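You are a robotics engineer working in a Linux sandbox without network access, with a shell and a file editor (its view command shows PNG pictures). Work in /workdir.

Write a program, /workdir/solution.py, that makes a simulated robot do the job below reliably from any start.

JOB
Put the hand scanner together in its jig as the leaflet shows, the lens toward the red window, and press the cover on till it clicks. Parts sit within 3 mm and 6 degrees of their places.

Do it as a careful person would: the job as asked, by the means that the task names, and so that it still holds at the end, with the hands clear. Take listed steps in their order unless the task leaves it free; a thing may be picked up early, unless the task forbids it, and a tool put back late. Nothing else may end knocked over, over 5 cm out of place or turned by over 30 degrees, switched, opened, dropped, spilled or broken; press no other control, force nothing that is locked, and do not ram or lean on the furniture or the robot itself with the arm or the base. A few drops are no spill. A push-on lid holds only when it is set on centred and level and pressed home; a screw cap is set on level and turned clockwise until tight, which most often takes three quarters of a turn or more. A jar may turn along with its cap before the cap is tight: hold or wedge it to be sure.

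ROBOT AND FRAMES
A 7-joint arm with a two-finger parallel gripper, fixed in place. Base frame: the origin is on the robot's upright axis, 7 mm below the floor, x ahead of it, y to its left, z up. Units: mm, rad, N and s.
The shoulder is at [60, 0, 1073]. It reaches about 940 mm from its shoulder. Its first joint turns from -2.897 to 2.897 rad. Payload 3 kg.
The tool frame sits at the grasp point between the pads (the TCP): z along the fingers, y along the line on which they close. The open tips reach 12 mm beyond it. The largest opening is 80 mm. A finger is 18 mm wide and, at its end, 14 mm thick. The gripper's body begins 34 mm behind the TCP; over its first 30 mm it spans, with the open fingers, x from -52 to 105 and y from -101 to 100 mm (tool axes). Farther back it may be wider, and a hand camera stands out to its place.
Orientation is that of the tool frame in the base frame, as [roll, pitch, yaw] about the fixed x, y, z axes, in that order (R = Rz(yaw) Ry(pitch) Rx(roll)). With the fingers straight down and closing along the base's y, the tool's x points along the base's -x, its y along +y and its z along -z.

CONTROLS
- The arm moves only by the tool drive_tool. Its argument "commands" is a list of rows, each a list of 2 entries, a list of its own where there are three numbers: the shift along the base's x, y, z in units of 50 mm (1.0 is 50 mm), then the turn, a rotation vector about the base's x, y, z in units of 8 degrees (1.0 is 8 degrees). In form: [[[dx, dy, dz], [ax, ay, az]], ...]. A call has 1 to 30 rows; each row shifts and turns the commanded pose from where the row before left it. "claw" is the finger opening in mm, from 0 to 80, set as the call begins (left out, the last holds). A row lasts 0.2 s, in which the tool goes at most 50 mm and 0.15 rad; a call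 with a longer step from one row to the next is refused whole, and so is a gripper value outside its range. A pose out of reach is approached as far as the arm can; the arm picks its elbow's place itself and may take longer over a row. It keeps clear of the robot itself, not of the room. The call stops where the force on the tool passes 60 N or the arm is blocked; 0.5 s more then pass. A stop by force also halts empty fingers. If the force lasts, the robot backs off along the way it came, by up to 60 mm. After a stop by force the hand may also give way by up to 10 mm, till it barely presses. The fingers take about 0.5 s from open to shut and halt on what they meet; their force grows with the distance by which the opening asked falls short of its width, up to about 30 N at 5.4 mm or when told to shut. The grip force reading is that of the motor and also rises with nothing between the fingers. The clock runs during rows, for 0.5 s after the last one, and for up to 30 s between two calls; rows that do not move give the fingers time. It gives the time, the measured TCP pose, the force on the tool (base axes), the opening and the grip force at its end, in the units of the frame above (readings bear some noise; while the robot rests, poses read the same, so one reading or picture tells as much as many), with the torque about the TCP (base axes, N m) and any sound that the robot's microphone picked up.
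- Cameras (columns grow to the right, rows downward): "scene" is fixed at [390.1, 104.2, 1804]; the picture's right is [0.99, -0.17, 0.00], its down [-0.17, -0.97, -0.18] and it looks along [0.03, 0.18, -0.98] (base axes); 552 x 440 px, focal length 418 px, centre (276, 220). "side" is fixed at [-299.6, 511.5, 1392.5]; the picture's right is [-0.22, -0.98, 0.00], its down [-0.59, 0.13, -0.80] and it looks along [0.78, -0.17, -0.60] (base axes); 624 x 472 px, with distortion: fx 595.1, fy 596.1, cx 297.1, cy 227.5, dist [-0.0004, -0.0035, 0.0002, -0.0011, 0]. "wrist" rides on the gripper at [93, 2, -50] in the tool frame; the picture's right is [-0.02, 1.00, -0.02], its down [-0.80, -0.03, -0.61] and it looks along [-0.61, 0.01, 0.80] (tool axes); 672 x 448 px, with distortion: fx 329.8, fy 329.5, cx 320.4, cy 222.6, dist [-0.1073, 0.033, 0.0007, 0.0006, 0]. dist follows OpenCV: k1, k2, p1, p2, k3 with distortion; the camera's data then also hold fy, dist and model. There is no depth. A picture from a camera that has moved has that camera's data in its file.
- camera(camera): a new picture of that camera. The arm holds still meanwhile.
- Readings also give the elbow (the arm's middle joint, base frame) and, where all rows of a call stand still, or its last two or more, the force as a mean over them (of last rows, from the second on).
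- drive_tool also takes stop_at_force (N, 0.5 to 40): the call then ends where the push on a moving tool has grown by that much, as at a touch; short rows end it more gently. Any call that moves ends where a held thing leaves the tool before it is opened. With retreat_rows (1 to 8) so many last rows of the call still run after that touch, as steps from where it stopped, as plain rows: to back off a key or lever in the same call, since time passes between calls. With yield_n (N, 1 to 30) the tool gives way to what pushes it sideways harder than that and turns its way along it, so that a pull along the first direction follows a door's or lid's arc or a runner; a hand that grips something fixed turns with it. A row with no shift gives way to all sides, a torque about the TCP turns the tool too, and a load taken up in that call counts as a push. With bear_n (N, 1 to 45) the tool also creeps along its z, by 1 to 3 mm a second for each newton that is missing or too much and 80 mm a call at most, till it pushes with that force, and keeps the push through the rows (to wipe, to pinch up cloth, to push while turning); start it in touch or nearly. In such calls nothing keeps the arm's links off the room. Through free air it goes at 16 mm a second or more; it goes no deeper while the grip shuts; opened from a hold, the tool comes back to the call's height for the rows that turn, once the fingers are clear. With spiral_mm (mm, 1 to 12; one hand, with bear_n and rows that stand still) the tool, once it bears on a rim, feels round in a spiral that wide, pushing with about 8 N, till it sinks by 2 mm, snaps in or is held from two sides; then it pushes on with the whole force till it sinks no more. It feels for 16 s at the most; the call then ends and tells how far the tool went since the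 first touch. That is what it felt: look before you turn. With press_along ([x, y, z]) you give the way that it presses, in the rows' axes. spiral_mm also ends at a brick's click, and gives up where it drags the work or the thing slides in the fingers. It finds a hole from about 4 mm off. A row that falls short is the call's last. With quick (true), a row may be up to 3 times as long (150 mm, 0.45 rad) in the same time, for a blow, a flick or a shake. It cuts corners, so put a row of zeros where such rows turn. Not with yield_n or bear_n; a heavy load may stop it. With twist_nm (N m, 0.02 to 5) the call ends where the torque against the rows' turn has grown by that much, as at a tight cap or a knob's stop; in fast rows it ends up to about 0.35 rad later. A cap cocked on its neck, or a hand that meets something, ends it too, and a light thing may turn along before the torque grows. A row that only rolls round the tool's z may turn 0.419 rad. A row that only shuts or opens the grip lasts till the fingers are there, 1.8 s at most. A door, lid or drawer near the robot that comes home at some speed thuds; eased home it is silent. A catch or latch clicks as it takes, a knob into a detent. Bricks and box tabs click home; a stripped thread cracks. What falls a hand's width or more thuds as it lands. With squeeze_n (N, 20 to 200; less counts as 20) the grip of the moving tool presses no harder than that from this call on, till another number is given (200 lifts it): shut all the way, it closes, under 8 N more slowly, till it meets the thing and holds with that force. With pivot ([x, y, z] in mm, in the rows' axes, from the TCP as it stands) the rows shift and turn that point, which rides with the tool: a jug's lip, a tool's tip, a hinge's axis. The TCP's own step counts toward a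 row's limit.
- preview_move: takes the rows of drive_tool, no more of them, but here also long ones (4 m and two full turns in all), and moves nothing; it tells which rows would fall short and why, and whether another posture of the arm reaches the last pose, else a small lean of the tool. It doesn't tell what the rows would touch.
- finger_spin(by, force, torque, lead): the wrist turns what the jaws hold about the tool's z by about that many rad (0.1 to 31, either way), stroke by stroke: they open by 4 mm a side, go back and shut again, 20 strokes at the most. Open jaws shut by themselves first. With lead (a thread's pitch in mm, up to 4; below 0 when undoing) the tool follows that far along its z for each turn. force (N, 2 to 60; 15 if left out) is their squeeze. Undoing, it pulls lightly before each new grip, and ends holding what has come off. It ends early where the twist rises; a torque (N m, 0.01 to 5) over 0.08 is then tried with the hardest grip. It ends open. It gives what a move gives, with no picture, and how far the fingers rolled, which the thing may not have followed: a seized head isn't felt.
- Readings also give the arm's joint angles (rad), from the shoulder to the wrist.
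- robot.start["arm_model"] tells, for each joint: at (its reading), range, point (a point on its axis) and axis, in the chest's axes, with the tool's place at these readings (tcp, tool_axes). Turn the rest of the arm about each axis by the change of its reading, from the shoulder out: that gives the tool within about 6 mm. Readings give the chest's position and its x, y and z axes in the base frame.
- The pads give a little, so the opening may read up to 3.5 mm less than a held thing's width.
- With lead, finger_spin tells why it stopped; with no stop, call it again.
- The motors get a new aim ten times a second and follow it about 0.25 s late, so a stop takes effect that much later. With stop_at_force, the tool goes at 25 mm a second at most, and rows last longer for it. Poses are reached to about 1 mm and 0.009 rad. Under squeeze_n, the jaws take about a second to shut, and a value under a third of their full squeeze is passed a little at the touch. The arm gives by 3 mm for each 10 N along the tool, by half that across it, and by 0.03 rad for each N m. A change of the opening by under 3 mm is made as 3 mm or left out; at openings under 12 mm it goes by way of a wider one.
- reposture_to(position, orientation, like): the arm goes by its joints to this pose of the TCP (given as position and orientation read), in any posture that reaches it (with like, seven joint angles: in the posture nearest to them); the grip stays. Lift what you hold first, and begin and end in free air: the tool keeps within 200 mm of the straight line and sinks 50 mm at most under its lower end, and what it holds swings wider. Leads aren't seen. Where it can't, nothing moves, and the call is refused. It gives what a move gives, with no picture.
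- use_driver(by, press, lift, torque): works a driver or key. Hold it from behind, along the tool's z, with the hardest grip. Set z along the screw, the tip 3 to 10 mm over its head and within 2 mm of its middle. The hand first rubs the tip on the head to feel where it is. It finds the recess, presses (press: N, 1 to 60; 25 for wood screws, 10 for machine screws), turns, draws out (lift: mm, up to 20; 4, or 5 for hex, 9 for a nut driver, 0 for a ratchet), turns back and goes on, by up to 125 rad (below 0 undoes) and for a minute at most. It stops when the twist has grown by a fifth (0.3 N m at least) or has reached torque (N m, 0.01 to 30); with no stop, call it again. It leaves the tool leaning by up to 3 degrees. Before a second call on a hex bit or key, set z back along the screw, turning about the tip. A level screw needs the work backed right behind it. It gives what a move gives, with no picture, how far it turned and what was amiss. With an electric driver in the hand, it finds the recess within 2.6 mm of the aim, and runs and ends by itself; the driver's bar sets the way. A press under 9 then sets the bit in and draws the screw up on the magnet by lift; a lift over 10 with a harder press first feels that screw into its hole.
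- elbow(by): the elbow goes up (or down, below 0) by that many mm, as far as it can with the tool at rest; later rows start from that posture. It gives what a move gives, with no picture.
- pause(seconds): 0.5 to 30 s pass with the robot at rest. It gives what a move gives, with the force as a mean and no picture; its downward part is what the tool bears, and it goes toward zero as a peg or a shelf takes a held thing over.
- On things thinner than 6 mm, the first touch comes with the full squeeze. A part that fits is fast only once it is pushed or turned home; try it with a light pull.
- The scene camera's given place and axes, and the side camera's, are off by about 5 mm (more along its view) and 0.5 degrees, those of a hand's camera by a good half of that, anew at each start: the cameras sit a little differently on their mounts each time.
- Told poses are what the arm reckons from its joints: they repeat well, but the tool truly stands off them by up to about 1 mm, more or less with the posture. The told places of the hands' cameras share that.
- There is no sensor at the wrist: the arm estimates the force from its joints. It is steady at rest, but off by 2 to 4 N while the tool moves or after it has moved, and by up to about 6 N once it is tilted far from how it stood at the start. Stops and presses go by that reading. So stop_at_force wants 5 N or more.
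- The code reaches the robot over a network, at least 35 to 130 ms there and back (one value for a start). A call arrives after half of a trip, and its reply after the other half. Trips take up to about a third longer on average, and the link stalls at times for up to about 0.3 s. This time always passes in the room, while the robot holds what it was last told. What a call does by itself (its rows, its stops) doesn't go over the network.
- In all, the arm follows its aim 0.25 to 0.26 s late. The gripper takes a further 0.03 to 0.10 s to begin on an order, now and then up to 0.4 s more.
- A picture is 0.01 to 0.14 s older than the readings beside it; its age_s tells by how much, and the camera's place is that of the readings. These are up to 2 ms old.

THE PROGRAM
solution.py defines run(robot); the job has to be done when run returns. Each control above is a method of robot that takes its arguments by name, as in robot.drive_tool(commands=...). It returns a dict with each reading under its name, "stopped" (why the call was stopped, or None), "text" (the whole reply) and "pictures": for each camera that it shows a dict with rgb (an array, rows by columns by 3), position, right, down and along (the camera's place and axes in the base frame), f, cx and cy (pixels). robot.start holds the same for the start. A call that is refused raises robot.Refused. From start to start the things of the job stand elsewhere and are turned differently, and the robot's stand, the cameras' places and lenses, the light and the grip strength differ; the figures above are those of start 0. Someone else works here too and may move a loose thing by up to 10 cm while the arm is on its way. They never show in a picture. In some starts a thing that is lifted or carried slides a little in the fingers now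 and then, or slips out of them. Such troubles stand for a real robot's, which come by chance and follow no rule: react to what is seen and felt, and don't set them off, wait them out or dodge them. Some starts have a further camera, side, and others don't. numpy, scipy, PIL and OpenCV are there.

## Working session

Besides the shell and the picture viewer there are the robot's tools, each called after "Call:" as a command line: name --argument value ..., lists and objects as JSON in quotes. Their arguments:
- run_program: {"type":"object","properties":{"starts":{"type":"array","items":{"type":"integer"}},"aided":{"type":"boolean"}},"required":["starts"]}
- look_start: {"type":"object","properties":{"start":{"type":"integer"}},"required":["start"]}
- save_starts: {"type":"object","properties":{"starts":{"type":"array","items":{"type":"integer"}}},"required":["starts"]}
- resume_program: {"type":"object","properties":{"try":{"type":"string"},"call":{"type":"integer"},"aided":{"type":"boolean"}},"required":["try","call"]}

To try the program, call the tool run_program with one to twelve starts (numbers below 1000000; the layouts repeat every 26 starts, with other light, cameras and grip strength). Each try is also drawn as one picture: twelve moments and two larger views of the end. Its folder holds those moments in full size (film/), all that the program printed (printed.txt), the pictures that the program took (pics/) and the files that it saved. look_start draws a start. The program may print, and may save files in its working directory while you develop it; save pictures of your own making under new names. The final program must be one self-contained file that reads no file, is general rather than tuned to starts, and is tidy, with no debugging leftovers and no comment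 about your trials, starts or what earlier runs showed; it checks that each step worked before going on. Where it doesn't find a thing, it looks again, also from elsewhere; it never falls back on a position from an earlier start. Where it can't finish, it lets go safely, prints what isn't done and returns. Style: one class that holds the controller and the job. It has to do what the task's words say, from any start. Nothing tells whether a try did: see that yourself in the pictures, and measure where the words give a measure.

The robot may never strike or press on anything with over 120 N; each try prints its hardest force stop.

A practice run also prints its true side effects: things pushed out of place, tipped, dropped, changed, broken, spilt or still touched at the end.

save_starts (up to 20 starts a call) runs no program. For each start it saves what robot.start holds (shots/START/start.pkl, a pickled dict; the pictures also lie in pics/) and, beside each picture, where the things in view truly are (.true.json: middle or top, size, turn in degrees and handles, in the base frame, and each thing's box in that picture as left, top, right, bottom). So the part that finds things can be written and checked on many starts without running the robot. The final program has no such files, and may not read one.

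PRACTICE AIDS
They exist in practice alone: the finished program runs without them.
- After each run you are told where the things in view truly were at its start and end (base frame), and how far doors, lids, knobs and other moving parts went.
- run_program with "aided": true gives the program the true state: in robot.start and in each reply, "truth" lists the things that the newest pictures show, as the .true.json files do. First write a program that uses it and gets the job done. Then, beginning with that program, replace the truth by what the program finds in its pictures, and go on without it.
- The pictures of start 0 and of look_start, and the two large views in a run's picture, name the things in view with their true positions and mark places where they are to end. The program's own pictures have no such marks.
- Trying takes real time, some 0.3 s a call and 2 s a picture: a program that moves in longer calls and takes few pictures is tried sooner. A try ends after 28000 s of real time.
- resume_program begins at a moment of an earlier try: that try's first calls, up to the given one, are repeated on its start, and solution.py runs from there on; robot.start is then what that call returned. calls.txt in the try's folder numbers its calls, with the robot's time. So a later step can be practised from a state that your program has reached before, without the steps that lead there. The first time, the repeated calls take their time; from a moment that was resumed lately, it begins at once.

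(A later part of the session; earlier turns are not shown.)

```bash
cd /workdir && sed -n 420,680p src/f_job.py
```

```text
    def free_spots(self, name, pose):
        """Level places for a part with the most room about them, those near a pose first."""
        crowd = [(self.shapes['shell'], self.seats('shell')[0]), *self.screens(name)]
        taken = KDTree(np.vstack([carry(pose, shape.points)[::2, :2] for shape, pose in crowd]))
        places = lattice(np.arange(-330, 331, 15), np.arange(self.bench[0, 1] + 55, 60, 15), [0])
        spots = carry(self.jig, places)
        free = np.minimum(taken.query(spots[:, :2])[0], places[:, 1] - self.bench[0, 1])
        score = (np.minimum(free, self.shapes[name].radius + 35) - np.linalg.norm(spots - pose[:3, 3], axis=1) / 40
                 - np.maximum(np.linalg.norm((spots - self.shoulder)[:, :2], axis=1) - 700, 0))
        chosen = []
        for spot in spots[np.argsort(-score)]:
            if len(chosen) < 8 and all(math.dist(spot, other) > 28 for other in chosen):
                chosen.append(spot)
        return chosen

    def plan_aside(self, name):
        """A plan for setting a part down in the open, if it can be such that it then can go home."""
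        shape, start, things = self.shapes[name], self.poses[name], self.things(name)
        crowd = [(self.shapes['shell'], self.seats('shell')[0]), *self.screens(name)]
        homeward = yaw_of(self.jig) + SEATS[name][3]
        for rest in (UPRIGHT, *ON_SIDE, *ON_END):
            plans = self.transfers(name, start, standing(shape, rest, *self.jig[:3, 3], 0), 25, bare=True)
            for spot in self.free_spots(name, start) if plans else ():
                found = []
                for turn in np.arange(-6, 6) * PI / 6:
                    goal = standing(shape, rest, *spot[:2], self.floor(spot), homeward + turn)
                    if min(clearance((shape, raised(goal, 3)), thing) for thing in crowd) < 2.5:
                        continue
                    for plan in plans:
                        tool = goal @ plan.grip.hold
                        cost = plan.cost + turn ** 2 + self.strain(tool)
                        if cost < min((other.cost for other in found), default=math.inf):
                            cost += self.crowding(tool, [min(plan.grip.width + 8, 80)], things)[0]
                            found.append(Record(**{**vars(plan), 'cost': cost, 'goal': goal, 'drop': 0}))
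                best = min(found, key=lambda plan: plan.cost, default=None)
                if best and best.cost < math.inf:
                    return best
        raise RuntimeError(f'there is no way to take the {name} as it lies')

    def in_the_way(self, name):
        """The loose parts that lie where this one has to go."""
        return [other for other in self.poses if other != name and not self.seated(other) and any(
            clearance((self.shapes[name], raised(self.seats(name)[0], height)), (self.shapes[other], self.poses[other])) < 4
            for height in (0, 20))]

    # ----------------------------------------------------------------------------- handling

    def pick(self, name, plan):
        """Looks at the part on the way down to it, grips it and lifts it."""
        grip, views = plan.grip, []
        if name == 'window':
            facing = wrap(2 * (yaw_of(inverse(self.jig) @ self.poses[name]) - PI / 2)) / 2
            views.append(self.look_at(self.poses[name][:3, 3], 210, facing / 2, 0.75))
            self.refit(name, views)
        for height in (110, 50):
            self.travel(raised(self.poses[name] @ grip.hold, height), claw=80)
            views.append(self.snap())
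            self.refit(name, views)
        known = dict(self.poses)
        self.take_stock(views[-2:])
        if any(self.poses.get(other) is not known.get(other) for other in ORDER):
            raise RuntimeError(f'something near the {name} has been moved')
        tool = self.poses[name] @ grip.hold
        self.move(raised(tool, 30), claw=float(plan.opening), settle=2)
        if self.move(tool, 5, stop_at_force=6, settle=2):
            self.failed.append(tool)
            raise RuntimeError(f'the hand met something on its way to the {name}')
        self.refit(name, [*views, self.snap()])
        self.set_claw(0)
        self.say('grip', self.reply['grip_width'], grip.width, self.reply['gripper_force'], self.reply['contact_force'])  # DEV
        if not -4.5 < self.reply['grip_width'] - grip.width < 2.5:
            self.failed.append(tool)
            self.set_claw(plan.opening)
            raise RuntimeError(f'the fingers did not close on the {name}')
        self.held = Record(name=name, pose=inverse(self.tool) @ self.poses.pop(name), width=grip.width)
        if self.shift((0, 0, 8), 4) or self.shift((0, 0, 30), 15, settle=2):
            raise RuntimeError(f'the {name} did not come up')
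        self.refit_held(self.snap())

    def let_go(self):
        """Opens just enough and goes straight up."""
        self.set_claw(max(self.held.width + 5, 12))
        self.poses[self.held.name], self.held = self.tool @ self.held.pose, None
        self.shift((0, 0, 25), 8)

    def lower(self, goal, depth, beyond=6):
        """Takes the held part gently down onto a pose, trimming its course till it is within depth
        of it. Gives how far above that pose it came to rest."""
        self.centre(raised(goal, depth + 3), self.held.pose)
        self.say('aimed', (inverse(goal) @ self.tool @ self.held.pose)[:3, 3], np.degrees(turn_between(goal, self.tool @ self.held.pose)))  # DEV
        self.sink(self.height_over(goal) + beyond, 6)
        self.say('lowered', (inverse(goal) @ self.tool @ self.held.pose)[:3, 3], bool(self.reply['stopped']), self.reply['contact_force'])  # DEV
        return self.height_over(goal)

    def height_over(self, goal):
        return (self.tool @ self.held.pose - goal)[2, 3]

    def set_aside(self, name):
        plan = self.plan_aside(name)
        self.say('aside', name, plan.cost, (inverse(self.jig) @ plan.goal)[:3, 3], plan.grip.width, math.degrees(tilt_of(self.poses[name] @ plan.grip.hold @ DOWN)))  # DEV
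        self.pick(name, plan)
        self.travel(raised(plan.goal, 30) @ inverse(self.held.pose))
        self.refit_held(self.snap())
        self.lower(plan.goal, 0)
        self.let_go()

    def insert(self, name, plan, way):
        """Takes the held part to its seat, lets it in and looks whether it sits."""
        depth, views = self.size * SEATS[name][4], []
        for height in (depth + 60, depth + 12):
            self.travel(raised(self.seats(name)[way], height) @ inverse(self.held.pose))
            views.append(self.snap())
            self.refit_held(views[-1])
            views[-1].screens.append((self.shapes[name], self.tool @ self.held.pose))
            if name != 'shell':
                self.refit('shell', views, SITTING)
        for miss in ((0, 0), (0.7, 0), (-0.7, 0), (0, 0.7), (0, -0.7), (1.4, 0), (-1.4, 0)):
            goal = nudged(self.seats(name)[way], self.tool[:3, :2] @ miss + (0, 0, plan.drop))
            height = self.lower(goal, depth - plan.drop, 0 if plan.drop else 6)
            if not plan.drop and 1.5 < height < (depth + 1 if name == 'battery' else depth - 3):
                force = 32 if name == 'battery' and tilt_of(self.tool @ DOWN) < 0.1 else 16
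                self.sink(height + force / 2 + 3, force)
                self.say('pushed', (inverse(goal) @ self.tool @ self.held.pose)[:3, 3], self.reply['contact_force'])  # DEV
            self.refit_held(self.snap())
            if self.height_over(goal) < (depth - 3 if name in PUSH_FITS else 2):
                break
        else:
            raise RuntimeError(f'the {name} does not go in')
        self.let_go()
        self.poses[name] = raised(self.poses[name], -plan.drop)
        self.inspect(name)

    def inspect(self, name):
        point = carry(self.poses[name], self.shapes[name].middle)
        views = [self.look_at(point, 185 if name in SMALL else 215, heading, 0.6) for heading in (-0.5, 0.9)]
        self.refit(name, views, fresh=2)
        self.say('sits', name, [(inverse(seat) @ self.poses[name])[:3, 3] for seat in self.seats(name)[:1]], math.degrees(min(gap(seat, self.poses[name])[1] for seat in self.seats(name))), self.seated(name), self.off(name, self.poses[name]))  # DEV

    def right_window(self):
        """Pinches the window upright in its slot, by the corner that stands clear of the module."""
        seat = self.seats('window')[0]
        side = carry(inverse(seat) @ self.poses['module'], self.shapes['module'].corners)[:, 1].min()
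        tabs = carry(inverse(seat) @ self.poses['shell'], self.shapes['shell'].corners)[:, 2].max()
        above = seat @ planar(0, side - 10.3, tabs + TIP + 20, PI / 2) @ DOWN
        self.travel(above, claw=32)
        self.centre(above)
        if self.sink(18, 6):
            raise RuntimeError('the hand met something beside the window')
        self.set_claw(0)
        self.say('pinched', self.reply['grip_width'], self.reply['contact_force'])  # DEV
        self.set_claw(14)
        self.shift((0, 0, 25), 8)
        self.inspect('window')

    def press(self, name):
        """Pushes a part home with the fingertips, harder and harder, till it clicks or the push is firm."""
        for spot in PUSH_FITS[name]:
            if not self.touch(carry(self.poses[name], self.size * np.array(spot))):
                self.forget(name)
                raise RuntimeError(f'the {name} is not there to be pressed')
            for _ in range(20):
                if self.force < (15 if self.clicked else 50):
                    self.shift((0, 0, -2), 1, settle=1)
            self.say('pressed', self.tool[2, 3] - TIP - carry(self.seats(name)[0], self.size * np.array(spot))[2], self.reply['contact_force'], self.clicked)  # DEV
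            self.shift((0, 0, 20 + (self.told - self.aim)[2, 3]), 8)
            if self.clicked:
                break
        self.pressed.add(name)
        self.inspect(name)

    # --------------------------------------------------------------------------- step by step

    def done(self, name):
        if name == 'cover':
            return name in self.pressed and self.clicked
        return self.seated(name) and (name not in PUSH_FITS or name in self.pressed)

    def ready_for_cover(self):
        """Looks whether all parts still sit before the cover hides them."""
        middle = carry(self.jig, self.size * np.array([10, 30, 30]))
        views = [self.look_at(middle, 220, heading, tilt) for heading, tilt in ((-0.6, 0.5), (0.9, 0.5))]
        self.refit('shell', views, SITTING, 3)
        for name in SMALL:
            self.refit(name, views, fresh=3)
        return all(map(self.done, ORDER[:-1]))

    def advance(self, name):
        """Brings a part one step nearer to being done."""
        self.search(name)
        if name not in self.poses:
            raise RuntimeError(f'the {name} is nowhere to be seen')
        if name in PUSH_FITS and name not in self.pressed and self.seated(name, SEATS[name][4]):
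            self.press(name)
            return
        if name == 'window' and gap(self.poses[name], self.seats(name)[0])[0] < 4:
            self.right_window()
            return
        if name == 'cover' and not self.seated(name, SEATS[name][4]) and not self.ready_for_cover():
            return
        self.pressed.discard(name)
        self.clicked = False
        for other in self.in_the_way(name):
            self.set_aside(other)
        plans = [(plan, way) for way, seat in enumerate(self.seats(name)) for plan in self.transfers(name, self.poses[name], seat)]
        if not plans or name == 'cover' and self.seated(name, SEATS[name][4]):
            self.set_aside(name)
            return
        plan, way = min(plans, key=lambda pair: pair[0].cost)
        self.say('PLAN', name, plan.cost, plan.grip.width, plan.opening, plan.drop, plan.grip.hold[:3, 3], math.degrees(tilt_of(plan.grip.hold @ DOWN)), math.degrees(yaw_of(inverse(self.jig) @ plan.goal @ plan.grip.hold @ DOWN)))  # DEV
        self.pick(name, plan)
        self.insert(name, plan, way)

    def back_off(self):
        """Sets down in the open what the hand still holds, and takes the hand up."""
        self.shift((0, 0, max(0, self.jig[2, 3] + 110 - self.aim[2, 3])), 10)
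        if self.held:
            shape, pose = self.shapes[self.held.name], self.tool @ self.held.pose
            spot = self.free_spots(self.held.name, pose)[0]
            goal = standing(shape, pose, *spot[:2], self.floor(spot), 0)
            self.travel(raised(goal, 30) @ inverse(self.held.pose))
            self.sink(40, 6)
            self.let_go()
            self.back_off()

    def persist(self, step, *arguments):
        """Runs a step and backs off if it fails. Gives whether it worked."""
        try:
            step(*arguments)
            return True
        except (RuntimeError, self.robot.Refused) as trouble:
            print(f'Trouble: {trouble}.')
            self.say('TROUBLE', trouble)  # DEV
        for _ in range(3):
            try:
                self.back_off()
                break
            except (RuntimeError, self.robot.Refused) as trouble:
                print(f'Trouble: {trouble}.')
                self.say('TROUBLE', trouble)  # DEV
        return False

    def work(self):
        tries = dict.fromkeys(ORDER, 0)
        if any(self.persist(self.survey) for _ in range(3)):
            while not all(map(self.done, ORDER)) and max(tries.values()) < 10:
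                name = next(name for name in ORDER if not self.done(name))
                tries[name] += 1
                self.persist(self.advance, name)
        missing = [name for name in ORDER if not self.done(name)]
        print(f'Not done: {", ".join(missing)} not in place.' if missing else
              'Done: the scanner is together.' if self.clicked else 'Not done: the cover did not click.')


def run(robot):
    Assembler(robot).work()
```

```bash
cd /workdir && cat src/e_parts.py; cat dev/tail.py
```

```text
def median_colour(view, points):
    return np.median(read(view.image, project(view, points)[None])[0], 0)


def find_line(view, image, frame, start, end, axis, places, signed=False):
    """Shifts a level line along one of a frame's axes, a little aslant too, to where the image
    changes most across it. Gives the place and the slant."""
    way = np.eye(3)[axis]
    shifts = lattice(places, np.arange(-12, 12.1, 1.5))
    share = np.linspace(-1, 1, 40)
    points = np.linspace(start, end, 40) + (shifts[:, :1] + shifts[:, 1:] * share)[..., None] * way
    before, after = (read(image, project(view, carry(frame, points + side * way))) for side in (-1.5, 1.5))
    change = (after - before).mean(1) if signed else np.median(np.abs(after - before).max(2), 1)
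    place, slant = shifts[change.argmax()]
    return place, 2 * slant / math.dist(start, end)


def find_bench(left, middle, right, jig, size):
    """The bench's lowest and highest x and y in the jig's axes, from three views."""
    def line(view, *where):
        return find_line(view, np.log(view.image + 15), jig, *where)[0]

    front = line(middle, (-220, 0, 0), (220, 0, 0), 1, np.arange(-260, -120 * size))
    ends, backs = [], []
    for view, way in ((left, -1), (right, 1)):
        ends.append(line(view, (0, -20, 0), (0, 200, 0), 0, way * np.arange(300, 560)))
        backs.append(line(view, (ends[-1] - 120, 0, 0), (ends[-1] + 120, 0, 0), 1, np.arange(170, 340)))
    return np.array([[ends[0], front], [ends[1], min(backs)]])


def find_leaflet(views, jig, size, bench, white):
    """The leaflet's shape and pose. Its foot is where the bench behind the jig turns less warm in
    the last view; its sides are the longest edges in its plane."""
    view = views[-1]
    logs = np.log((view.image + 3) / white)
    wood = np.log(median_colour(view, carry(jig, level(lattice(range(-200, 200, 5), [bench[0, 1] + 8]), 0))) / white)
    warmth = (logs[..., 0] - logs[..., 2]) / max(wood[0] - wood[2], 0.1)
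    paper = np.float32((warmth > -0.25) & (warmth < 0.7) & (logs[..., 2] > wood[2] - 0.2))
    foot, slant = find_line(view, paper, jig, (-200, 0, 0), (200, 0, 0), 1, np.arange(108 * size, 200), True)
    frame = jig @ planar(y=foot - 5, yaw=slant)
    xs = np.arange(0.85 * bench[0, 0], 0.85 * bench[1, 0])
    face = carry(frame @ twist(turn=(-LEAFLET_LEAN, 0, 0)), lattice(xs, [0], range(4, 200, 2))).reshape(len(xs), -1, 3)
    score = np.zeros(len(xs))
    for view in views:
        pixels = project(view, face)
        colours = ndimage.median_filter(read(np.log(view.image + 15), pixels), (11, 1, 1))
        change = np.abs(ndimage.correlate1d(colours, [-1, 0, 0, 0, 0, 0, 1], 0)).max(2)
        score += (in_picture(view, pixels) * (np.minimum(change / 0.1, 1) - 0.7)).sum(1)
    low, high = (xs[side][score[side].argmax()] for side in (xs < -100, xs > 100))
    shape = leaflet_shape(high - low + 4)
    return shape, fit_pose(views, shape, frame @ planar(x=(low + high) / 2), [2, 2, 0.1, 1e-4, 1e-4, 0.01])[0]


def find_tray(views, shape, jig, bench):
    """The pose of the tray, which lies square to the bench, and the share of edges that match."""
    found = []
    for view in views:
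        frame = jig @ planar(*bench.mean(0), shape.blocks[0][:, 2].max())
        plan = plan_view(view, np.log(view.image + 15), frame, np.ptp(bench, axis=0) / 2, 1.5)
        length, width = np.rint(shape.half[:2] / 1.5).astype(int)
        score = 1.0
        for axis, reach, span in ((0, width, length), (1, length, width)):
            change = np.minimum(np.abs(np.gradient(plan.image, axis=axis)).max(2), 0.05)
            change -= np.minimum(np.abs(np.gradient(plan.image, axis=1 - axis)).max(2), 0.05)
            lines = np.maximum(ndimage.uniform_filter1d(change * plan.seen, 2 * span, 1 - axis), 0.002)
            score = score * np.roll(lines, reach, axis) * np.roll(lines, -reach, axis)
        row, column = np.unravel_index(score.argmax(), score.shape)
        pose = planar(*on_level(plan, (column, row), frame[2, 3])[0, :2], jig[2, 3], yaw_of(jig))
        found.append(fit_pose([view], shape, pose, [2, 2, 0.1, 1e-4, 1e-4, 0.01]))
    return max(found, key=lambda fit: fit[1])


# Hue range in degrees and least saturation, with the jig's plate taken as white: as a rule, and
# where glare or what lies behind pales the colour.
COLOURS = {'module': [(38, 68, 0.55), (40, 68, 0.4)], 'window': [(-25, 19, 0.5), (-30, 24, 0.42)],
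           'board': [(120, 168, 0.4), (90, 170, 0.2)], 'trigger': [(148, 195, 0.42), (145, 195, 0.3)],
           'battery': [(200, 240, 0.45), (200, 240, 0.33)]}
UPRIGHT, UPSIDE_DOWN = np.eye(4), twist(turn=(PI, 0, 0))
ON_SIDE = [twist(turn=(way * PI / 2, 0, 0)) for way in (1, -1)]
ON_END = [twist(turn=(0, way * PI / 2, 0)) for way in (1, -1)]
RESTS = {'shell': [UPRIGHT, UPSIDE_DOWN], 'cover': [UPRIGHT, UPSIDE_DOWN], 'board': [UPRIGHT, UPSIDE_DOWN],
         'module': [UPRIGHT, *ON_SIDE, *ON_END], 'trigger': [UPRIGHT, *ON_SIDE, UPSIDE_DOWN],
         'battery': [UPRIGHT, ON_END[0]], 'window': [UPRIGHT, ON_END[0]]}
LYING, LEANING = [2, 2, 0.3, 0.004, 0.004, 0.1], [2, 2, 1.5, 0.015, 0.015, 0.1]
SITTING = [2, 2, 1, 0.001, 0.001, 0.02]


def paint_of(view, name, pale=True):
    """The pixels that have a part's colour."""
    hue, saturation, value = np.moveaxis(view.tones, 2, 0)
    if name not in COLOURS:
        return (saturation < 0.42) & ((value < 0.25) | ((np.abs(hue - 230) < 40) & (saturation > 0.04) & (value < 0.72)))
    low, high, least = COLOURS[name][pale]
    return ((hue - low) % 360 < high - low) & (saturation > least) & (value > (0.35 if name == 'module' else 0.1))


def paint_match(view, shape, pose, others=()):
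    """The share of a part's coloured faces that show its colour; None where they are out of sight."""
    rows, columns = np.nonzero(silhouette(view, shape.painted, pose))
    keep = slice(None, None, 1 + len(rows) // 400)
    rows, columns, eye = rows[keep], columns[keep], view.pose[:3, 3]
    if len(rows) < 12 or not in_picture(view, project(view, carry(pose, shape.middle)), 20):
        return None
    distance = np.linalg.norm(carry(pose, np.vstack(shape.painted).mean(0)) - eye)
    points = eye + distance * sight_lines(view, np.c_[columns, rows])
    seen = np.ones(len(points), bool)
    for screen, place in [*view.screens, *others]:
        seen &= ~hidden_by(screen, place, eye, points)
    return paint_of(view, shape.name)[rows, columns][seen].mean() if seen.mean() > 0.15 else None


def paint_share(views, shape, pose, others):
    shares = [paint_match(view, shape, pose, others) for view in views]
    return np.mean([share for share in shares if share is not None] or [0])


def standing(shape, rest, x, y, z, yaw):
    """The pose in which a part rests on one of its faces at height z with its middle over x, y."""
    pose = planar(yaw=yaw) @ rest
    return nudged(pose, np.r_[[x, y] - carry(pose, shape.middle)[:2], z + 0.5 - carry(pose, shape.corners)[:, 2].min()])


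def blobs_of(mask, convex):
    """The separate patches of a mask, if wanted each filled out to its convex hull."""
    labels, _ = ndimage.label(ndimage.binary_dilation(ndimage.binary_opening(mask, np.ones((2, 2))), iterations=3))
    labels *= mask
    for index in 1 + np.flatnonzero(np.bincount(labels.ravel())[1:] >= 20):
        blob = np.uint8(labels == index)
        yield cv2.fillConvexPoly(blob, cv2.convexHull(cv2.findNonZero(blob)), 1) if convex else blob


def guess_poses(view, shape, mask, floor):
    """Lays a part's outline, on each face and at each turn, over the patches of a mask. Gives the
    overlaps and poses. floor tells the height of the surface at a point."""
    small, guesses = shape.name in SMALL, []
    for blob in blobs_of(mask, small):
        rim = cv2.convexHull(cv2.findNonZero(blob))
        spots = on_level(view, rim, floor(view.pose[:3, 3]) + shape.middle[2])
        middle, half = (spots.min(0) + spots.max(0)) / 2, np.ptp(spots, axis=0)[:2] / 2
        if not 0.25 < np.linalg.norm(half) / shape.radius < (2.6 if small else 9):
            continue
        plan = plan_view(view, blob, planar(*middle), half + 2.2 * shape.radius, shape.radius / 24)
        image = np.where(plan.seen, plan.image, np.float32(0 if small else 0.3))
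        for rest in RESTS[shape.name]:
            overlaps, poses = [], []
            for yaw in np.arange(0, 2 * PI, PI / (12 if small else 24)):
                pose = standing(shape, rest, *middle[:2], floor(middle), yaw)
                inside = silhouette(plan, shape.painted, pose)
                around = cv2.dilate(np.uint8(inside), np.ones((1, 1) if small else (7, 7)))
                x, y, width, height = cv2.boundingRect(around)
                stencil = np.float32(2.0 * inside - around)[y:y + height + 1, x:x + width + 1]
                _, shared, _, corner = cv2.minMaxLoc(cv2.matchTemplate(image, stencil, cv2.TM_CCORR))
                start, end = on_level(plan, [(x, y), corner], carry(pose, np.vstack(shape.painted).mean(0))[2])
                overlaps.append(shared / (1 + inside.sum() + small * (image.sum() - shared)))
                poses.append(nudged(pose, end - start))
            peaks = overlaps >= np.maximum(ndimage.maximum_filter1d(overlaps, 3, mode='wrap'), 0.25)
            guesses += [(overlaps[i], poses[i]) for i in np.flatnonzero(peaks)]
    return sorted(guesses, key=lambda guess: 0.1 * (tilt_of(guess[1]) > 0.5) - guess[0])


def flat_nudges(reach, turn):
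    """Level shifts and turns up to these sizes."""
    shifts = np.linspace(-reach, reach, 13)
    return lattice(shifts, shifts, [0], [0], [0], np.linspace(-turn, turn, 9))


def right_way_round(views, shape, pose, others):
    """Tries the turns in which a part has much the same outline. Gives the best pose and its match."""
    count = {'module': 2, 'board': 4}.get(shape.name, 1)
    return max((fit_pose(views, shape, pose @ planar(yaw=2 * PI * i / count), LYING, others, spreads=(2, 1.3, 1, 0.8))
                for i in range(count)), key=lambda fit: fit[1])


def find_part(views, shape, seat, floor, others=()):
    """The places at which a part may be, as matches and poses, the likeliest first."""
    pose, match = fit_pose(views, shape, best_nudge(views, shape, seat, flat_nudges(2, 0.03), others), LEANING, others)
    found = [(match + min(0, paint_share(views, shape, pose, others) - 0.5), pose)]
    for view, pale in itertools.product(views, range(1 + (shape.name in COLOURS))):
        fits = []
        guesses = guess_poses(view, shape, paint_of(view, shape.name, pale) & view.open, floor)
        for overlap, pose in guesses[:12 if shape.name in SMALL else 3]:
            nudges = flat_nudges(3 + shape.radius / 25, 5 / shape.radius + 0.02)
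            pose, match = fit_pose([view], shape, best_nudge([view], shape, pose, nudges, others), LYING, others)
            fits.append((match + 0.3 * overlap, overlap, pose))
        for _, overlap, pose in sorted(fits, key=lambda fit: -fit[0])[:2]:
            pose, match = right_way_round(views, shape, fit_pose(views, shape, pose, LEANING, others)[0], others)
            found.append((match + 0.3 * (overlap - 0.75), pose))
    return sorted(found, key=lambda place: -place[0])


# ---------------------------------------------------------------------------- seats and grips

# Where each part sits, the shell in the jig and the others in the shell, and how far it sinks
# from where it first could touch its guides.
SEATS = {'shell': (0, 0, PLATE_TOP, 0, 16), 'module': (27.7, 63.5, 3.0, 0, 12.5), 'window': (60.0, 63.5, 3.0, 0, 11.5),
         'board': (-19.6, 62.5, 21.6, 0, 8.5), 'battery': (-38.0, -44.5, 3.0, HANDLE_YAW, 12.5),
         'trigger': (-18.4, 17.1, 11.7, HANDLE_YAW, 14.5), 'cover': (0, 0, 25.8, 0, 7)}
# The parts that have to be pressed home, and the points on their tops to press.
PUSH_FITS = {'battery': [(0, 0, 39.5)], 'cover': [(-15, 25, 24.8), (15, 63, 24.8), (-38, -44, 26.1)]}
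TIP = 12.0
BENCH_HEIGHT = 740.0
CLUTTER = 40.0
DOWN = np.diag([-1.0, 1.0, -1.0, 1.0])


def grip_faces(name):
    """Pairs of faces to grip: their middle, the turn that puts y across them, their distance, half
    their extent in x and z, the places along x to try, and how much a grip there is disliked."""
    across, flat, along_handle = (0, 0, PI / 2), (PI / 2, 0, 0), (0, 0, PI / 2 + HANDLE_YAW)
    casing = [((-25.4, 6.2, 12.9), along_handle, 46, (12, 12.4), [0, -12, -23, -30, -45, -70], 0),
              ((22, 63.5, 12.9), (0, 0, 0), 58, (12, 12.4), [3, 10, 36], 1)]
    knob = [((0, -2.2, 9.7), (0, 0, yaw), 14.6, (7, 7.4), [0], 0) for yaw in np.arange(4) * PI / 4]
    return {'shell': casing, 'cover': casing,
            'module': [((2.8, 0, 27), across, 41.6, (10, 11.4), [0, -3, 3], 0),
                       ((0, 0, 19.5), (0, 0, 0), 27.3, (18, 19), [0, -7, 7], 0),
                       ((0, 0, 19.5), flat, 38.5, (18, 13.6), [0], 1)],
            'window': [((0, 0, 20.4), across, 3, (20.3, 20.3), [0, -8, 8], 0),
                       ((0, 0, 20.4), (0, 0, 0), 40.5, (9, 20.3), [0], 2),
                       ((0, 0, 20.4), flat, 40.5, (9, 20.3), [0], 2)],
            'board': knob + [((0, 0, 1.4), turn, width, (18, 9), [0], 3) for turn, width in (((0, 0, 0), 36.7), (across, 39.1))],
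            'battery': [((0, 0, 20), across, 20.3, (35, 19.5), [0, -5, 5, -14, 14], 0),
                        ((0, 0, 20), (0, 0, 0), 70.4, (10, 19.5), [0], 2),
                        ((0, 0, 20), flat, 39, (10, 35), [0], 2)],
            'trigger': [((17, -6.8, 13.7), (0, 0, 0), 22.6, (12, 13.1), [0, 3], 0),
                        ((10.9, 1.4, 13.7), (0, 0, PI / 2 + 0.127), 36, (7, 13.1), [-2], 2),
                        ((15, -6, 13.7), flat, 26.2, (14, 11), [0], 1)]}[name]


def make_grips(name, size):
    """Every way to hold a part: the tool's pose in the part's axes, the width, and a cost."""
    grips, pad = [], lattice(np.arange(-8.5, 9), [0], np.arange(-7.5, TIP))
    for middle, turn, width, half, places, cost in grip_faces(name):
        half = size * np.array(half)
        bites = np.arange(6, min(2 * half[1] - 1.5, 21), 1 if name == 'window' else 2)
        for pitch, place in itertools.product(np.arange(36) * PI / 18, size * np.array(places)):
            edge = 1 / max(abs(math.sin(pitch)) / half[0], abs(math.cos(pitch)) / half[1])
            face, slant = twist(size * np.array(middle), turn), twist((place, 0, 0), (0, pitch, 0)) @ DOWN
            for bite in bites:
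                hold = slant @ planar(z=bite - edge - TIP)
                spots = carry(hold, pad)[:, [0, 2]] - (0 if name in SMALL else place, 0)
                share = (np.abs(spots) < half).all(1).mean()
                grips += [Record(hold=face @ hold @ planar(yaw=way), width=size * width,
                                 cost=cost + abs(hold[0, 3]) / 15 + 0.45 / share ** 2) for way in (0, PI) if share > 0.15]
    return grips


import pickle, time, traceback, os
NAMES={'lower scanner shell':'shell','silver scan module':'module','blue battery pack':'battery','red scanner window':'window','green circuit board':'board','teal scanner trigger':'trigger','scanner cover':'cover','scanner leaflet':'leaflet'}
PLAIN=('time_s','position','orientation','contact_force','moment','grip_width','gripper_force','joint angles','elbow','joints allow','chest','mean force')
def _f(x):
    if isinstance(x,(bool,np.bool_)): return str(x)
    if isinstance(x,(float,np.floating)): return f'{x:.2f}'
    if isinstance(x,(list,tuple,np.ndarray)): return '['+' '.join(f'{v:.1f}' if isinstance(v,(float,np.floating)) else _f(v) for v in x)+']'
    return str(x)
class Spy:
    def __init__(s,robot): s.r=robot; s.start=robot.start; s.Refused=robot.Refused; s.n=0; s.truth={}; s.calls=[]; s.out=open('say.txt','w'); s.see(robot.start)
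    def see(s,o):
        for x in o.get('truth') or (): s.truth[NAMES.get(x['name'],x['name'])]=x
    def __getattr__(s,name):
        def call(**k):
            o=getattr(s.r,name)(**k); s.n+=1; s.see(o); s.calls.append((name,k,dict(o)))
            if name!='camera':
                odd=[l for l in o['text'].split('\n') if l and not l.startswith(PLAIN) and 'changed by as much' not in l]
                if odd: print(s.n,'  !!',' / '.join(odd)[:220],file=s.out,flush=True)
            return o
        return call
class DevAssembler(Assembler):
    shown=[]
    def say(s,*a): print(s.robot.n,*map(_f,a),file=s.robot.out,flush=True)
    def off(s,name,pose):
        t=s.robot.truth.get(name)
        if not t: return [(inverse(s.jig)@pose)[:3,3],[math.degrees(yaw_of(inverse(s.jig)@pose)),math.degrees(tilt_of(pose))]]
        return ['true',carry(pose,s.shapes[name].middle)-t['centre'],math.degrees(wrap(yaw_of(pose)-math.radians(t['yaw']))),t['tilt']]
    first={}
    def surveyed(s):
        s.first=dict(s.poses)
        t=s.robot.truth.get('leaflet'); S,Q=s.fixtures['leaflet']
        if t:
            w,d,h=t['size']; P=planar(*t['centre'],math.radians(t['yaw']))@planar(0,-d/2,-h/2)
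            s.say('leaflet err',(inverse(P)@Q)[:3,3],2*S.half[0]-w,math.degrees(yaw_of(inverse(P)@Q)))
        s.say('bench',s.bench.ravel(),'leaflet',(inverse(s.jig)@Q)[:2,3],2*S.half[0],'tray',(inverse(s.jig)@s.fixtures['tray'][1])[:2,3] if 'tray' in s.fixtures else None)
        for n in s.poses: s.say('at',n,s.off(n,s.poses[n]))
    def show(s,view,name,pose):
        s.shown.append((view.n,name,pose,seen_edges(view,s.shapes[name],pose,s.screens(name)).pixels))
    def snap(s):
        v=super().snap(); v.n=s.robot.n; return v
RESUME=False
def PRE(a): pass
def run(robot):
    spy=Spy(robot); t=time.process_time()
    if RESUME:
        R=pickle.load(open('/workdir/dev/resume.pkl','rb')); spy.start=R.pop('start'); a=DevAssembler(spy); vars(a).update(R)
        a.note(spy.drive_tool(commands=[[[0,0,0],[0,0,0]]])); a.aim=a.told; a.survey=lambda:None
        a.shapes=make_shapes(a.size); a.grips={n:make_grips(n,a.size) for n in ORDER}
    else: a=DevAssembler(spy)
    a.shown=[]; PRE(a)
    try: a.work()
    except Exception: print(traceback.format_exc()[-400:]); a.say(traceback.format_exc())
    finally:
        a.say('cpu',time.process_time()-t)
        pickle.dump(dict(start=dict(spy.start),calls=spy.calls,shown=a.shown,jig=a.jig,size=a.size,errors=a.errors,poses=a.poses,white=a.white,fixtures=a.fixtures,bench=a.bench,first=a.first),open('log.pkl','wb'))
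```

```bash
cd /workdir && cat src/c_edges.py src/d_find.py; cat dev/replay.py dev/t11.py dev/mkstate.py dev/see.py dev/sum.sh
```

```text
# ---------------------------------------------------------------------------------- pictures

def make_view(picture):
    told = np.eye(4)
    axes = np.array([picture['right'], picture['down'], picture['along']], float).T
    told[:3, :3] = Rotation.from_matrix(axes).as_matrix()
    told[:3, 3] = picture['position']
    lens = np.array([[picture['f'], 0, picture['cx']],
                     [0, picture.get('fy', picture['f']), picture['cy']], [0, 0, 1.0]])
    return Record(image=cv2.GaussianBlur(picture['rgb'].astype(np.float32), (0, 0), 0.6), told=told,
                  pose=told, lens=lens, bend=np.array(picture.get('dist', np.zeros(5)), float), screens=[])


def joint_axes(model, chest, angles):
    """A point and the direction of each of the arm's axes."""
    motion, axes = chest, []
    for point, axis, at, angle in zip(np.array(model['point']), unit(np.array(model['axis'])), model['at'], angles):
        axes.append((carry(motion, point), motion[:3, :3] @ axis))
        motion = motion @ twist(point, axis * (angle - at)) @ twist(-point)
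    return axes


def arm_error(axes, errors):
    """Takes a told pose of the hand to the true one."""
    error = np.eye(4)
    for (point, axis), offset in zip(axes, errors[6:]):
        error = error @ twist(point, axis * offset) @ twist(-point)
    return error


def camera_pose(view, errors):
    """The wrist camera's true pose. The errors are its shift and turn on its bracket, and what
    each of the seven joints reads too little."""
    return arm_error(view.axes, errors) @ view.told @ twist(errors[:3], errors[3:6])


def project(view, points):
    """Pixels of points; those behind the camera or far to its side land far outside the picture."""
    local = (np.asarray(points, float) - view.pose[:3, 3]) @ view.pose[:3, :3]
    depth = np.maximum(local[..., 2], 1e-3)
    x, y = local[..., 0] / depth, local[..., 1] / depth
    k1, k2, p1, p2, k3 = view.bend
    r = np.minimum(x * x + y * y, 4.0)
    gain = 1 + r * (k1 + r * (k2 + r * k3))
    x, y = np.clip(x, -9, 9), np.clip(y, -9, 9)
    u = x * gain + 2 * p1 * x * y + p2 * (r + 2 * x * x)
    v = y * gain + 2 * p2 * x * y + p1 * (r + 2 * y * y)
    return np.stack([view.lens[0, 0] * u + view.lens[0, 2], view.lens[1, 1] * v + view.lens[1, 2]], -1)


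def sight_lines(view, pixels):
    flat = cv2.undistortPointsIter(np.asarray(pixels, float).reshape(-1, 1, 2), view.lens, view.bend,
                                   None, None, (3, 30, 1e-8)).reshape(-1, 2)
    return unit(np.c_[flat, np.ones(len(flat))]) @ view.pose[:3, :3].T


def on_level(view, pixels, z):
    rays, eye = sight_lines(view, pixels), view.pose[:3, 3]
    return eye + rays * ((z - eye[2]) / np.minimum(rays[:, 2:], -1e-3))


def in_picture(view, pixels, margin=3):
    rows, columns = view.image.shape[:2]
    return ((pixels >= margin) & (pixels <= [columns - 1 - margin, rows - 1 - margin])).all(-1)


def read(image, pixels):
    """The image at an n x m x 2 array of pixels."""
    return cv2.remap(image, pixels.astype(np.float32), None, cv2.INTER_LINEAR, borderMode=cv2.BORDER_REPLICATE)


def silhouette(view, blocks, pose):
    mask = np.zeros(view.image.shape[:2], np.uint8)
    for block in blocks:
        pixels = np.round(project(view, carry(pose, block)) * 8).astype(np.int32)
        cv2.fillConvexPoly(mask, cv2.convexHull(pixels), 1, shift=3)
    return mask > 0


def plan_view(view, image, frame, half, step):
    """An image of a view redrawn as a map of the level plane round a frame's origin, at so many
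    mm a pixel."""
    eye = carry(inverse(frame), view.pose[:3, 3])
    xs, ys = np.arange(-half[0], half[0], step), np.arange(half[1], -half[1], -step)
    pixels = project(view, carry(frame, np.stack(np.meshgrid(xs, ys, [0]), -1)[:, :, 0]))
    lens = np.array([[eye[2], 0, eye[0] + half[0]], [0, eye[2], half[1] - eye[1]], [0, 0, step]]) / step
    return Record(image=read(image.astype(np.float32), pixels), seen=in_picture(view, pixels), lens=lens,
                  pose=frame @ twist(eye, (PI, 0, 0)), bend=np.zeros(5))


# ------------------------------------------------------------------------------ edge fitting

def seen_edges(view, shape, pose, others=()):
    """The edge points of a shape that show in a view, each with its pixel, the way across the
    edge there, and the pixels it goes that way for each mm that the point moves."""
    eye = view.pose[:3, 3]
    toward = unit(carry(inverse(pose), eye) - shape.points)
    left, right = (toward * shape.left).sum(1), (toward * shape.right).sum(1)
    index = np.flatnonzero((left * right < 0) | (shape.sharp & (np.minimum(left, right) > 0.12)))
    index = index[in_picture(view, project(view, carry(pose, shape.points[index])))]
    for screen, place in [(shape, pose), *view.screens, *others]:
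        index = index[~hidden_by(screen, place, eye, carry(pose, shape.points[index]))]
    points = carry(pose, shape.points[index])
    pixels = project(view, points)
    slopes = np.stack([project(view, points + 0.1 * axis) - pixels for axis in np.eye(3)], -1) * 10
    along = np.einsum('nij,nj->ni', slopes, shape.tangents[index] @ pose[:3, :3].T)
    across = unit(along)[:, ::-1] * [1, -1]
    return Record(view=view, points=points, pixels=pixels, across=across,
                  index=index,  # DEV
                  weight=np.minimum(np.linalg.norm(along, axis=1) / 2, 1),
                  pull=np.einsum('ni,nij->nj', across, slopes))


def edge_profiles(edges, reach):
    """How much of an edge, from 0 to 1, lies at each half pixel across each edge point, and
    exactly where."""
    steps = np.arange(-2 * reach - 2, 2 * reach + 3) / 2
    line = edges.pixels[:, None] + steps[None, :, None] * edges.across[:, None]
    along = (edges.across[:, ::-1] * [1, -1])[:, None]
    colour = sum(read(edges.view.image, line + side * along) for side in (-1.3, 0, 1.3)) / 3
    change = colour[:, 2:] - colour[:, :-2]
    grey = change.mean(2)
    slope = np.sqrt(grey ** 2 + 4 * ((change - grey[..., None]) ** 2).mean(2))
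    slope = ndimage.gaussian_filter1d(slope, 0.8, axis=1)
    before, here, after = slope[:, :-2], slope[:, 1:-1], slope[:, 2:]
    contrast = here / (colour[:, 2:-2].mean(2) + 25)
    rival = ndimage.maximum_filter1d(here, 11, axis=1)
    peak = (here > before) & (here >= after) & (here > 0.3 * rival)
    strength = peak * contrast ** 2 / (contrast ** 2 + 0.025 ** 2) * (0.7 + 0.3 * np.minimum(contrast / 0.15, 1))
    exact = steps[2:-2] + 0.25 * np.clip((after - before) / np.maximum(2 * here - before - after, 1e-6), -1, 1)
    return strength, exact


def nearest_edges(edges, spread):
    """For each edge point, how far off the likeliest edge in the picture is, and its strength."""
    strength, exact = edge_profiles(edges, math.ceil(2 * spread) + 1)
    best = (strength * np.exp(-0.5 * (exact / spread) ** 2)).argmax(1)
    rows = np.arange(len(best))
    return exact[rows, best], strength[rows, best]


def twist_rows(edges, origin):
    return np.c_[edges.pull, np.cross(edges.points - origin, edges.pull)]


def edges_in(views, shape, pose, others):
    found = [seen_edges(view, shape, pose, others) for view in views]
    return [edges for edges in found if len(edges.points) >= 5]


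def best_nudge(views, shape, pose, nudges, others=(), blur=1.0):
    """The pose after that one of the small twists which lays most of the drawing on edges."""
    score = np.zeros(len(nudges))
    for edges in edges_in(views, shape, pose, others):
        moves = twist_rows(edges, pose[:3, 3])
        keep = slice(None, None, 1 + len(moves) // 350)
        offsets = moves[keep].astype(np.float32) @ nudges.T.astype(np.float32)
        reach = int(min(np.abs(offsets).max() + 2, 60))
        strength = edge_profiles(edges, reach)[0][keep] * edges.weight[keep, None]
        strength = ndimage.gaussian_filter1d(strength, 2 * blur, axis=1, mode='constant')
        columns = np.clip(np.rint(2 * offsets).astype(int) + 2 * reach, 0, 4 * reach)
        score += np.take_along_axis(strength, columns, 1).sum(0)
    sizes = np.linalg.norm(nudges * np.repeat([1, shape.radius], 3), axis=1)
    best = nudges[((score + 1) * (1 - 0.005 * sizes)).argmax()]
    return nudged(pose, best[:3], best[3:])


def fit_pose(views, shape, pose, slack, others=(), prior=None, spreads=(2.5, 1.8, 1.2, 1.0, 0.8)):
    """Draws the pose onto the nearest edges. slack tells how far it is likely to be from the
    prior, along and about the base's axes. Gives the pose and the share of edges that match."""
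    prior = pose if prior is None else prior
    stiffness = np.diag(1 / np.square(slack)) if np.ndim(slack) == 1 else np.linalg.inv(slack)
    match = 0.0
    for spread in spreads:
        normal = stiffness.copy()
        drive = stiffness @ np.r_[prior[:3, 3] - pose[:3, 3], turn_between(pose, prior)]
        hits, total = 0.0, 8.0
        for edges in edges_in(views, shape, pose, others):
            offset, strength = nearest_edges(edges, spread)
            trust = edges.weight * strength / (1 + (offset / spread) ** 2) ** 2
            rows = twist_rows(edges, pose[:3, 3])
            normal += (rows.T * trust) @ rows
            drive += rows.T @ (trust * offset)
            hits += (edges.weight * strength * np.exp(-0.5 * offset ** 2)).sum()
            total += edges.weight.sum()
        step = np.linalg.solve(normal, drive)
        pose, match = nudged(pose, step[:3], step[3:]), hits / total
    return pose, match


# ----------------------------------------------------------------------------------- finding

def guess_jig(view, bench):
    """Looks for the pattern of the jig's orange posts. Gives how many of them fit, the pose, the
    size, and the posts that were seen with their pixels."""
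    logs = np.log(view.image + 6)
    warmth = logs[..., 0] - logs[..., 2]
    span = int(45 * view.lens[0, 0] / (view.pose[2, 3] - bench)) | 1
    warmth = cv2.morphologyEx(warmth, cv2.MORPH_TOPHAT, np.ones((span, span), np.uint8))
    labels, count = ndimage.label((warmth > 0.6) & (logs[..., 0] > logs[..., 1] + 0.1))
    index = np.arange(1, count + 1)
    index = index[ndimage.sum_labels(labels > 0, labels, index) > (span / 7) ** 2]
    best = Record(score=0.0)
    if len(index) < 4:
        return best
    middles = np.array(ndimage.center_of_mass(labels > 0, labels, index))[:, ::-1]
    spots = on_level(view, middles, bench + 16) @ [1, 1j, 0]
    pattern = np.array([complex(x, y) + 4.8 * np.exp(1j * math.radians(facing)) for x, y, _, facing in POSTS])
    for a, b in itertools.combinations(range(len(pattern)), 2):
        turns = (spots[None] - spots[:, None]) / (pattern[b] - pattern[a])
        first, second = np.nonzero((np.abs(turns) > 0.76) & (np.abs(turns) < 1.12))
        if abs(pattern[b] - pattern[a]) < 80 or not len(first):
            continue
        turns = turns[first, second]
        origins = spots[first] - turns * pattern[a]
        misses = np.abs((origins[:, None] + turns[:, None] * pattern)[..., None] - spots)
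        scores = np.exp(-0.5 * (misses.min(2) / 5) ** 2).sum(1)
        top = scores.argmax()
        if scores[top] > best.score:
            seen = misses[top].min(1) < 7
            best = Record(score=scores[top], size=abs(turns[top]), view=view,
                          pose=planar(origins[top].real, origins[top].imag, bench, np.angle(turns[top])),
                          posts=level(np.c_[pattern.real, pattern.imag], 16)[seen],
                          pixels=middles[misses[top].argmin(1)[seen]])
    return best


def rough_calibration(guesses):
    """The jig's pose and size and the camera's shift on its bracket that suit all guesses."""
    def misses(values):
        pose, errors = planar(*values[:4]), [values[5:] / 5]
        for guess in guesses:
            guess.view.pose = guess.view.told @ twist(values[5:])
            errors.append((project(guess.view, carry(pose, values[4] * guess.posts)) - guess.pixels).ravel())
        return np.concatenate(errors)

    first = max(guesses, key=lambda guess: guess.score)
    values = least_squares(misses, [*first.pose[:3, 3], yaw_of(first.pose), first.size, 0, 0, 0],
                           loss='soft_l1', x_scale=[1, 1, 1, 0.01, 0.01, 1, 1, 1]).x
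    return planar(*values[:4]), values[4], np.r_[values[5:], np.zeros(10)]


def calibrate(views, pose, size, errors, touches=()):
    """Fits the jig in several wrist pictures at once, together with its size and the robot's
    errors (see camera_pose). A touch is the arm's axes and a told point on the jig's plate.
    Gives pose, size, errors and the share of edges that match."""
    bodies, prints = jig_drawing()
    slack = np.array([30, 30, 30, 0.3, 0.1] + [1.3] * 3 + [0.002] * 3 + [0.001] * 7)
    for spread in (4, 4, 3, 3, 2, 2, 1.5, 1.2, 1, 1):
        for view in views:
            view.pose = camera_pose(view, errors)
        shape = make_shape([[size * block for block in body] for body in bodies], [size * line for line in prints], 2.2)
        normal, drive = np.diag(1 / slack ** 2), np.r_[np.zeros(5), -errors] / slack ** 2
        hits, total = 0.0, 1.0
        for edges in edges_in(views, shape, pose, ()):
            offset, strength = nearest_edges(edges, spread)
            trust = edges.weight * strength / (1 + (offset / spread) ** 2) ** 2
            camera = twist_rows(edges, edges.view.pose[:3, 3]) @ np.kron(np.eye(2), edges.view.pose[:3, :3])
            joints = np.array([twist_rows(edges, point)[:, 3:] @ axis for point, axis in edges.view.axes]).T
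            rows = np.c_[twist_rows(edges, pose[:3, 3])[:, [0, 1, 2, 5]],
                         (edges.pull * (edges.points - pose[:3, 3])).sum(1) / size, -camera, -joints]
            normal += (rows.T * trust) @ rows
            drive += rows.T @ (trust * offset)
            hits += (edges.weight * strength * np.exp(-0.5 * offset ** 2)).sum()
            total += edges.weight.sum()
        for axes, told in touches:
            tip = carry(arm_error(axes, errors), told)
            row = np.r_[0, 0, 1, 0, PLATE_TOP, np.zeros(6), [np.cross(tip - point, axis)[2] for point, axis in axes]]
            normal += 400 * np.outer(row, row)
            drive += 400 * row * (tip[2] - pose[2, 3] - size * PLATE_TOP)
        step = np.linalg.solve(normal, drive)
        pose, errors = nudged(pose, step[:3], (0, 0, step[3])), errors + step[5:]
        size = float(np.clip(size + step[4], 0.7, 1.2))
    return pose, size, errors, hits / total
import sys,pickle,os; sys.path.insert(0,'/workdir')
import solution
from solution import *
np.set_printoptions(precision=1,suppress=True,linewidth=150)
class End(BaseException): pass
class Tape:
    Refused=type('Refused',(Exception,),{})
    def __init__(s,L,last): s.L=L; s.start=L['start']; s.i=0; s.last=min(last,len(L['calls']))
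    def __getattr__(s,name):
        def call(**k):
            if s.i>=s.last: raise End
            if name=='camera':
                while s.L['calls'][s.i][0]!='camera': s.i+=1
            elif s.L['calls'][s.i][0]=='camera': return [c for c in s.L['calls'][:s.i] if c[0]!='camera'][-1][2]
            s.i+=1; return s.L['calls'][s.i-1][2]
        return call
def replay(run,last,verbose=False,only=None):
    L=pickle.load(open(f'/workdir/runs/{run}/log.pkl','rb')); os.chdir('/tmp')
    spy=Spy(Tape(L,last)); a=DevAssembler(spy); a.shown=[]
    if verbose: spy.out=sys.stdout
    if only: only(a)
    try: a.work()
    except End: pass
    os.chdir('/workdir'); return a,L
def true_leaflet(L):
    t=[t for c in L['calls'][:9] for t in c[2]['truth'] if 'leaflet' in t['name']][0]
    w,d,h=t['size']; return planar(*t['centre'],math.radians(t['yaw']))@planar(0,-d/2,-h/2),w,d,h
def load(run): return pickle.load(open(f'/workdir/runs/{run}/log.pkl','rb'))
def view_at(L,n):
    o=L['calls'][n-1][2]; v=make_view(o['pictures']['wrist']); v.rgb=o['pictures']['wrist']['rgb']; v.n=n
    d=[c for c in L['calls'][:n] if c[0]!='camera'][-1][2]; S=L['start']
    v.axes=joint_axes(S['arm_model'],twist(S['chest position']),d['joint angles']); v.pose=camera_pose(v,L['errors'])
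    br=inverse(twist(S['position'],Rotation.from_euler('xyz',S['orientation']).as_rotvec()))@make_view(S['pictures']['wrist']).told
    v.tool=arm_error(v.axes,L['errors'])@v.told@inverse(br); v.screens=Assembler.fingers(v.tool,d['grip_width'],FINGER_VEIL)
    v.tones=cv2.cvtColor(np.float32(v.image/L['white']),cv2.COLOR_RGB2HSV); v.open=np.ones(v.image.shape[:2],bool)
    v.truth={NAMES.get(t['name'],t['name']):t for t in o.get('truth') or ()}
    return v
def cams(L): return [n for n,c in enumerate(L['calls'],1) if c[0]=='camera']
def state(run,n):
    """An assembler with the poses as they were shown before call n."""
    L=load(run); os.chdir('/tmp'); a=DevAssembler(Spy(Tape(L,0))); os.chdir('/workdir'); a.shown=[]
    a.jig,a.size,a.errors,a.white=L['jig'],L['size'],L['errors'],L['white']; a.shapes=make_shapes(a.size)
    a.fixtures=L.get('fixtures') or {'jig':(a.shapes['jig'],a.jig)}; a.bench=L.get('bench')
    for m,name,pose,_ in L['shown']:
        if m<n: a.poses[name]=pose
    for c in L['calls'][:n]: a.robot.see(c[2])
    return a,L
from replay import *
import collections
for r,name in (('016_start6','trigger'),('016_start7','board'),('016_start8','module')):
    a,L=state(r,9999); a.poses=L['poses']; G=make_grips(name,a.size); p=a.poses[name]; q=inverse(a.jig)@p; S,Q=a.fixtures['leaflet']
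    print(r,name,'jig',q[:3,3],round(math.degrees(yaw_of(q))),'shoulder',carry(inverse(a.jig),a.shoulder),'leaflet',(inverse(a.jig)@Q)[:2,3],S.half[0],'dist',np.linalg.norm(p[:3,3]-a.shoulder).round())
    known={**a.fixtures,**{n:(a.shapes[n],x) for n,x in a.poses.items() if n!=name}}; R=[]
    for g in G:
        t=p@g.hold; lean=tilt_of(t@DOWN)
        if lean>1.5: continue
        z=t[:3,2]; w=t[:3,3]-207*z-a.shoulder; st=np.linalg.norm(w-88*unit(w-(w@z)*z))
        if st>730: continue
        h=min((clearance((HAND,t),k),n) for n,k in known.items()); f=min((clearance(fi,k,3),n) for fi in a.fingers(t,g.width+6) for n,k in known.items() if n not in ('left','right'))
        own=min(clearance(fi,(a.shapes[name],UPRIGHT)) for fi in a.fingers(g.hold,g.width+4))
        R.append((max(st-709,1-h[0],3*(.6-f[0]),3*(.6-own)),round(st),round(math.degrees(lean)),round(math.degrees(yaw_of(inverse(a.jig)@t@DOWN))),round(g.width),round(h[0]),h[1],round(f[0],1),f[1],round(own,1),round(a.strain(t),1)))
    for x in sorted(R)[:5]: print('  ',*x[1:])
# mkstate.py RUN N [pressed...] -> dev/resume.pkl ; then: ./build.sh; echo RESUME=True >> solution.py; resume_program
from replay import *
run,n=sys.argv[1],int(sys.argv[2]); a,L=state(run,n+1)
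if 'first' in L: first=L['first']
else:
    def only(b):
        def adv(name): raise End
        b.advance=adv
    b,_=replay(run,60,only=only); first=b.poses; a.fixtures,a.bench=b.fixtures,b.bench
pickle.dump(dict(start=L['start'],jig=a.jig,size=a.size,errors=a.errors,white=a.white,fixtures=a.fixtures,bench=a.bench,poses={**first,**a.poses},pressed=set(sys.argv[3:])),open('/workdir/dev/resume.pkl','wb'))
# see.py RUN [first last] [full]: overlays of the fits
import sys,pickle,glob,cv2,numpy as np
sys.path.insert(0,'/workdir'); from mont import mont
L=pickle.load(open(glob.glob(f'/workdir/runs/{sys.argv[1]}/log.pkl')[0],'rb')); a,b=(map(int,sys.argv[2:4]) if len(sys.argv)>3 else (0,9999)); ims=[]
gam=lambda im:(255*(im/255.)**.6).astype(np.uint8)
if 'full' in sys.argv:
    for n,(c,k,o) in enumerate(L['calls'],1):
        if c=='camera' and a<=n<=b:
            im=gam(o['pictures'][k['camera']]['rgb'][:,:,::-1]).copy(); cv2.putText(im,str(n),(5,20),0,.7,(0,0,255),2); ims.append(im)
    mont(ims,min(3,len(ims)),'/workdir/v/a.png',.8 if len(ims)>2 else 1)
else:
  S=[x for x in L['shown'] if a<=x[0]<=b and (len(sys.argv)<5 or x[1] in sys.argv[4:])]; cols=min(len(S),4 if len(S)<=8 else 6); W=min(1560//cols,480)
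  for n,name,pose,px in S:
    im=gam(L['calls'][n-1][2]['pictures']['wrist']['rgb'][:,:,::-1])
    if not len(px): continue
    lo=np.maximum(px.min(0)-20,0).astype(int); hi=(px.max(0)+20).astype(int); im=im[lo[1]:hi[1],lo[0]:hi[0]]; z=W/max(im.shape[:2])
    im=cv2.resize(im,None,fx=z,fy=z,interpolation=cv2.INTER_CUBIC)
    for q in (px-lo+.5)*z-.5: cv2.circle(im,tuple(np.round(q*8).astype(int).tolist()),4,(0,0,255),-1,cv2.LINE_AA,3)
    cv2.putText(im,f'{n} {name}',(3,14),0,.5,(255,0,0),1); ims.append(im)
  mont(ims,cols,'/workdir/v/a.png')
#!/bin/bash
# short summary of runs NNN
for d in /workdir/runs/$1_start*; do echo "== $(basename $d): $(tail -1 $d/printed.txt)"; grep -E "TROUBLE|!!|GONE|Error|tight|aside|pushed|pressed|cpu|touched|leaflet err${2:+|$2}" $d/say.txt | cut -c1-130; done
```

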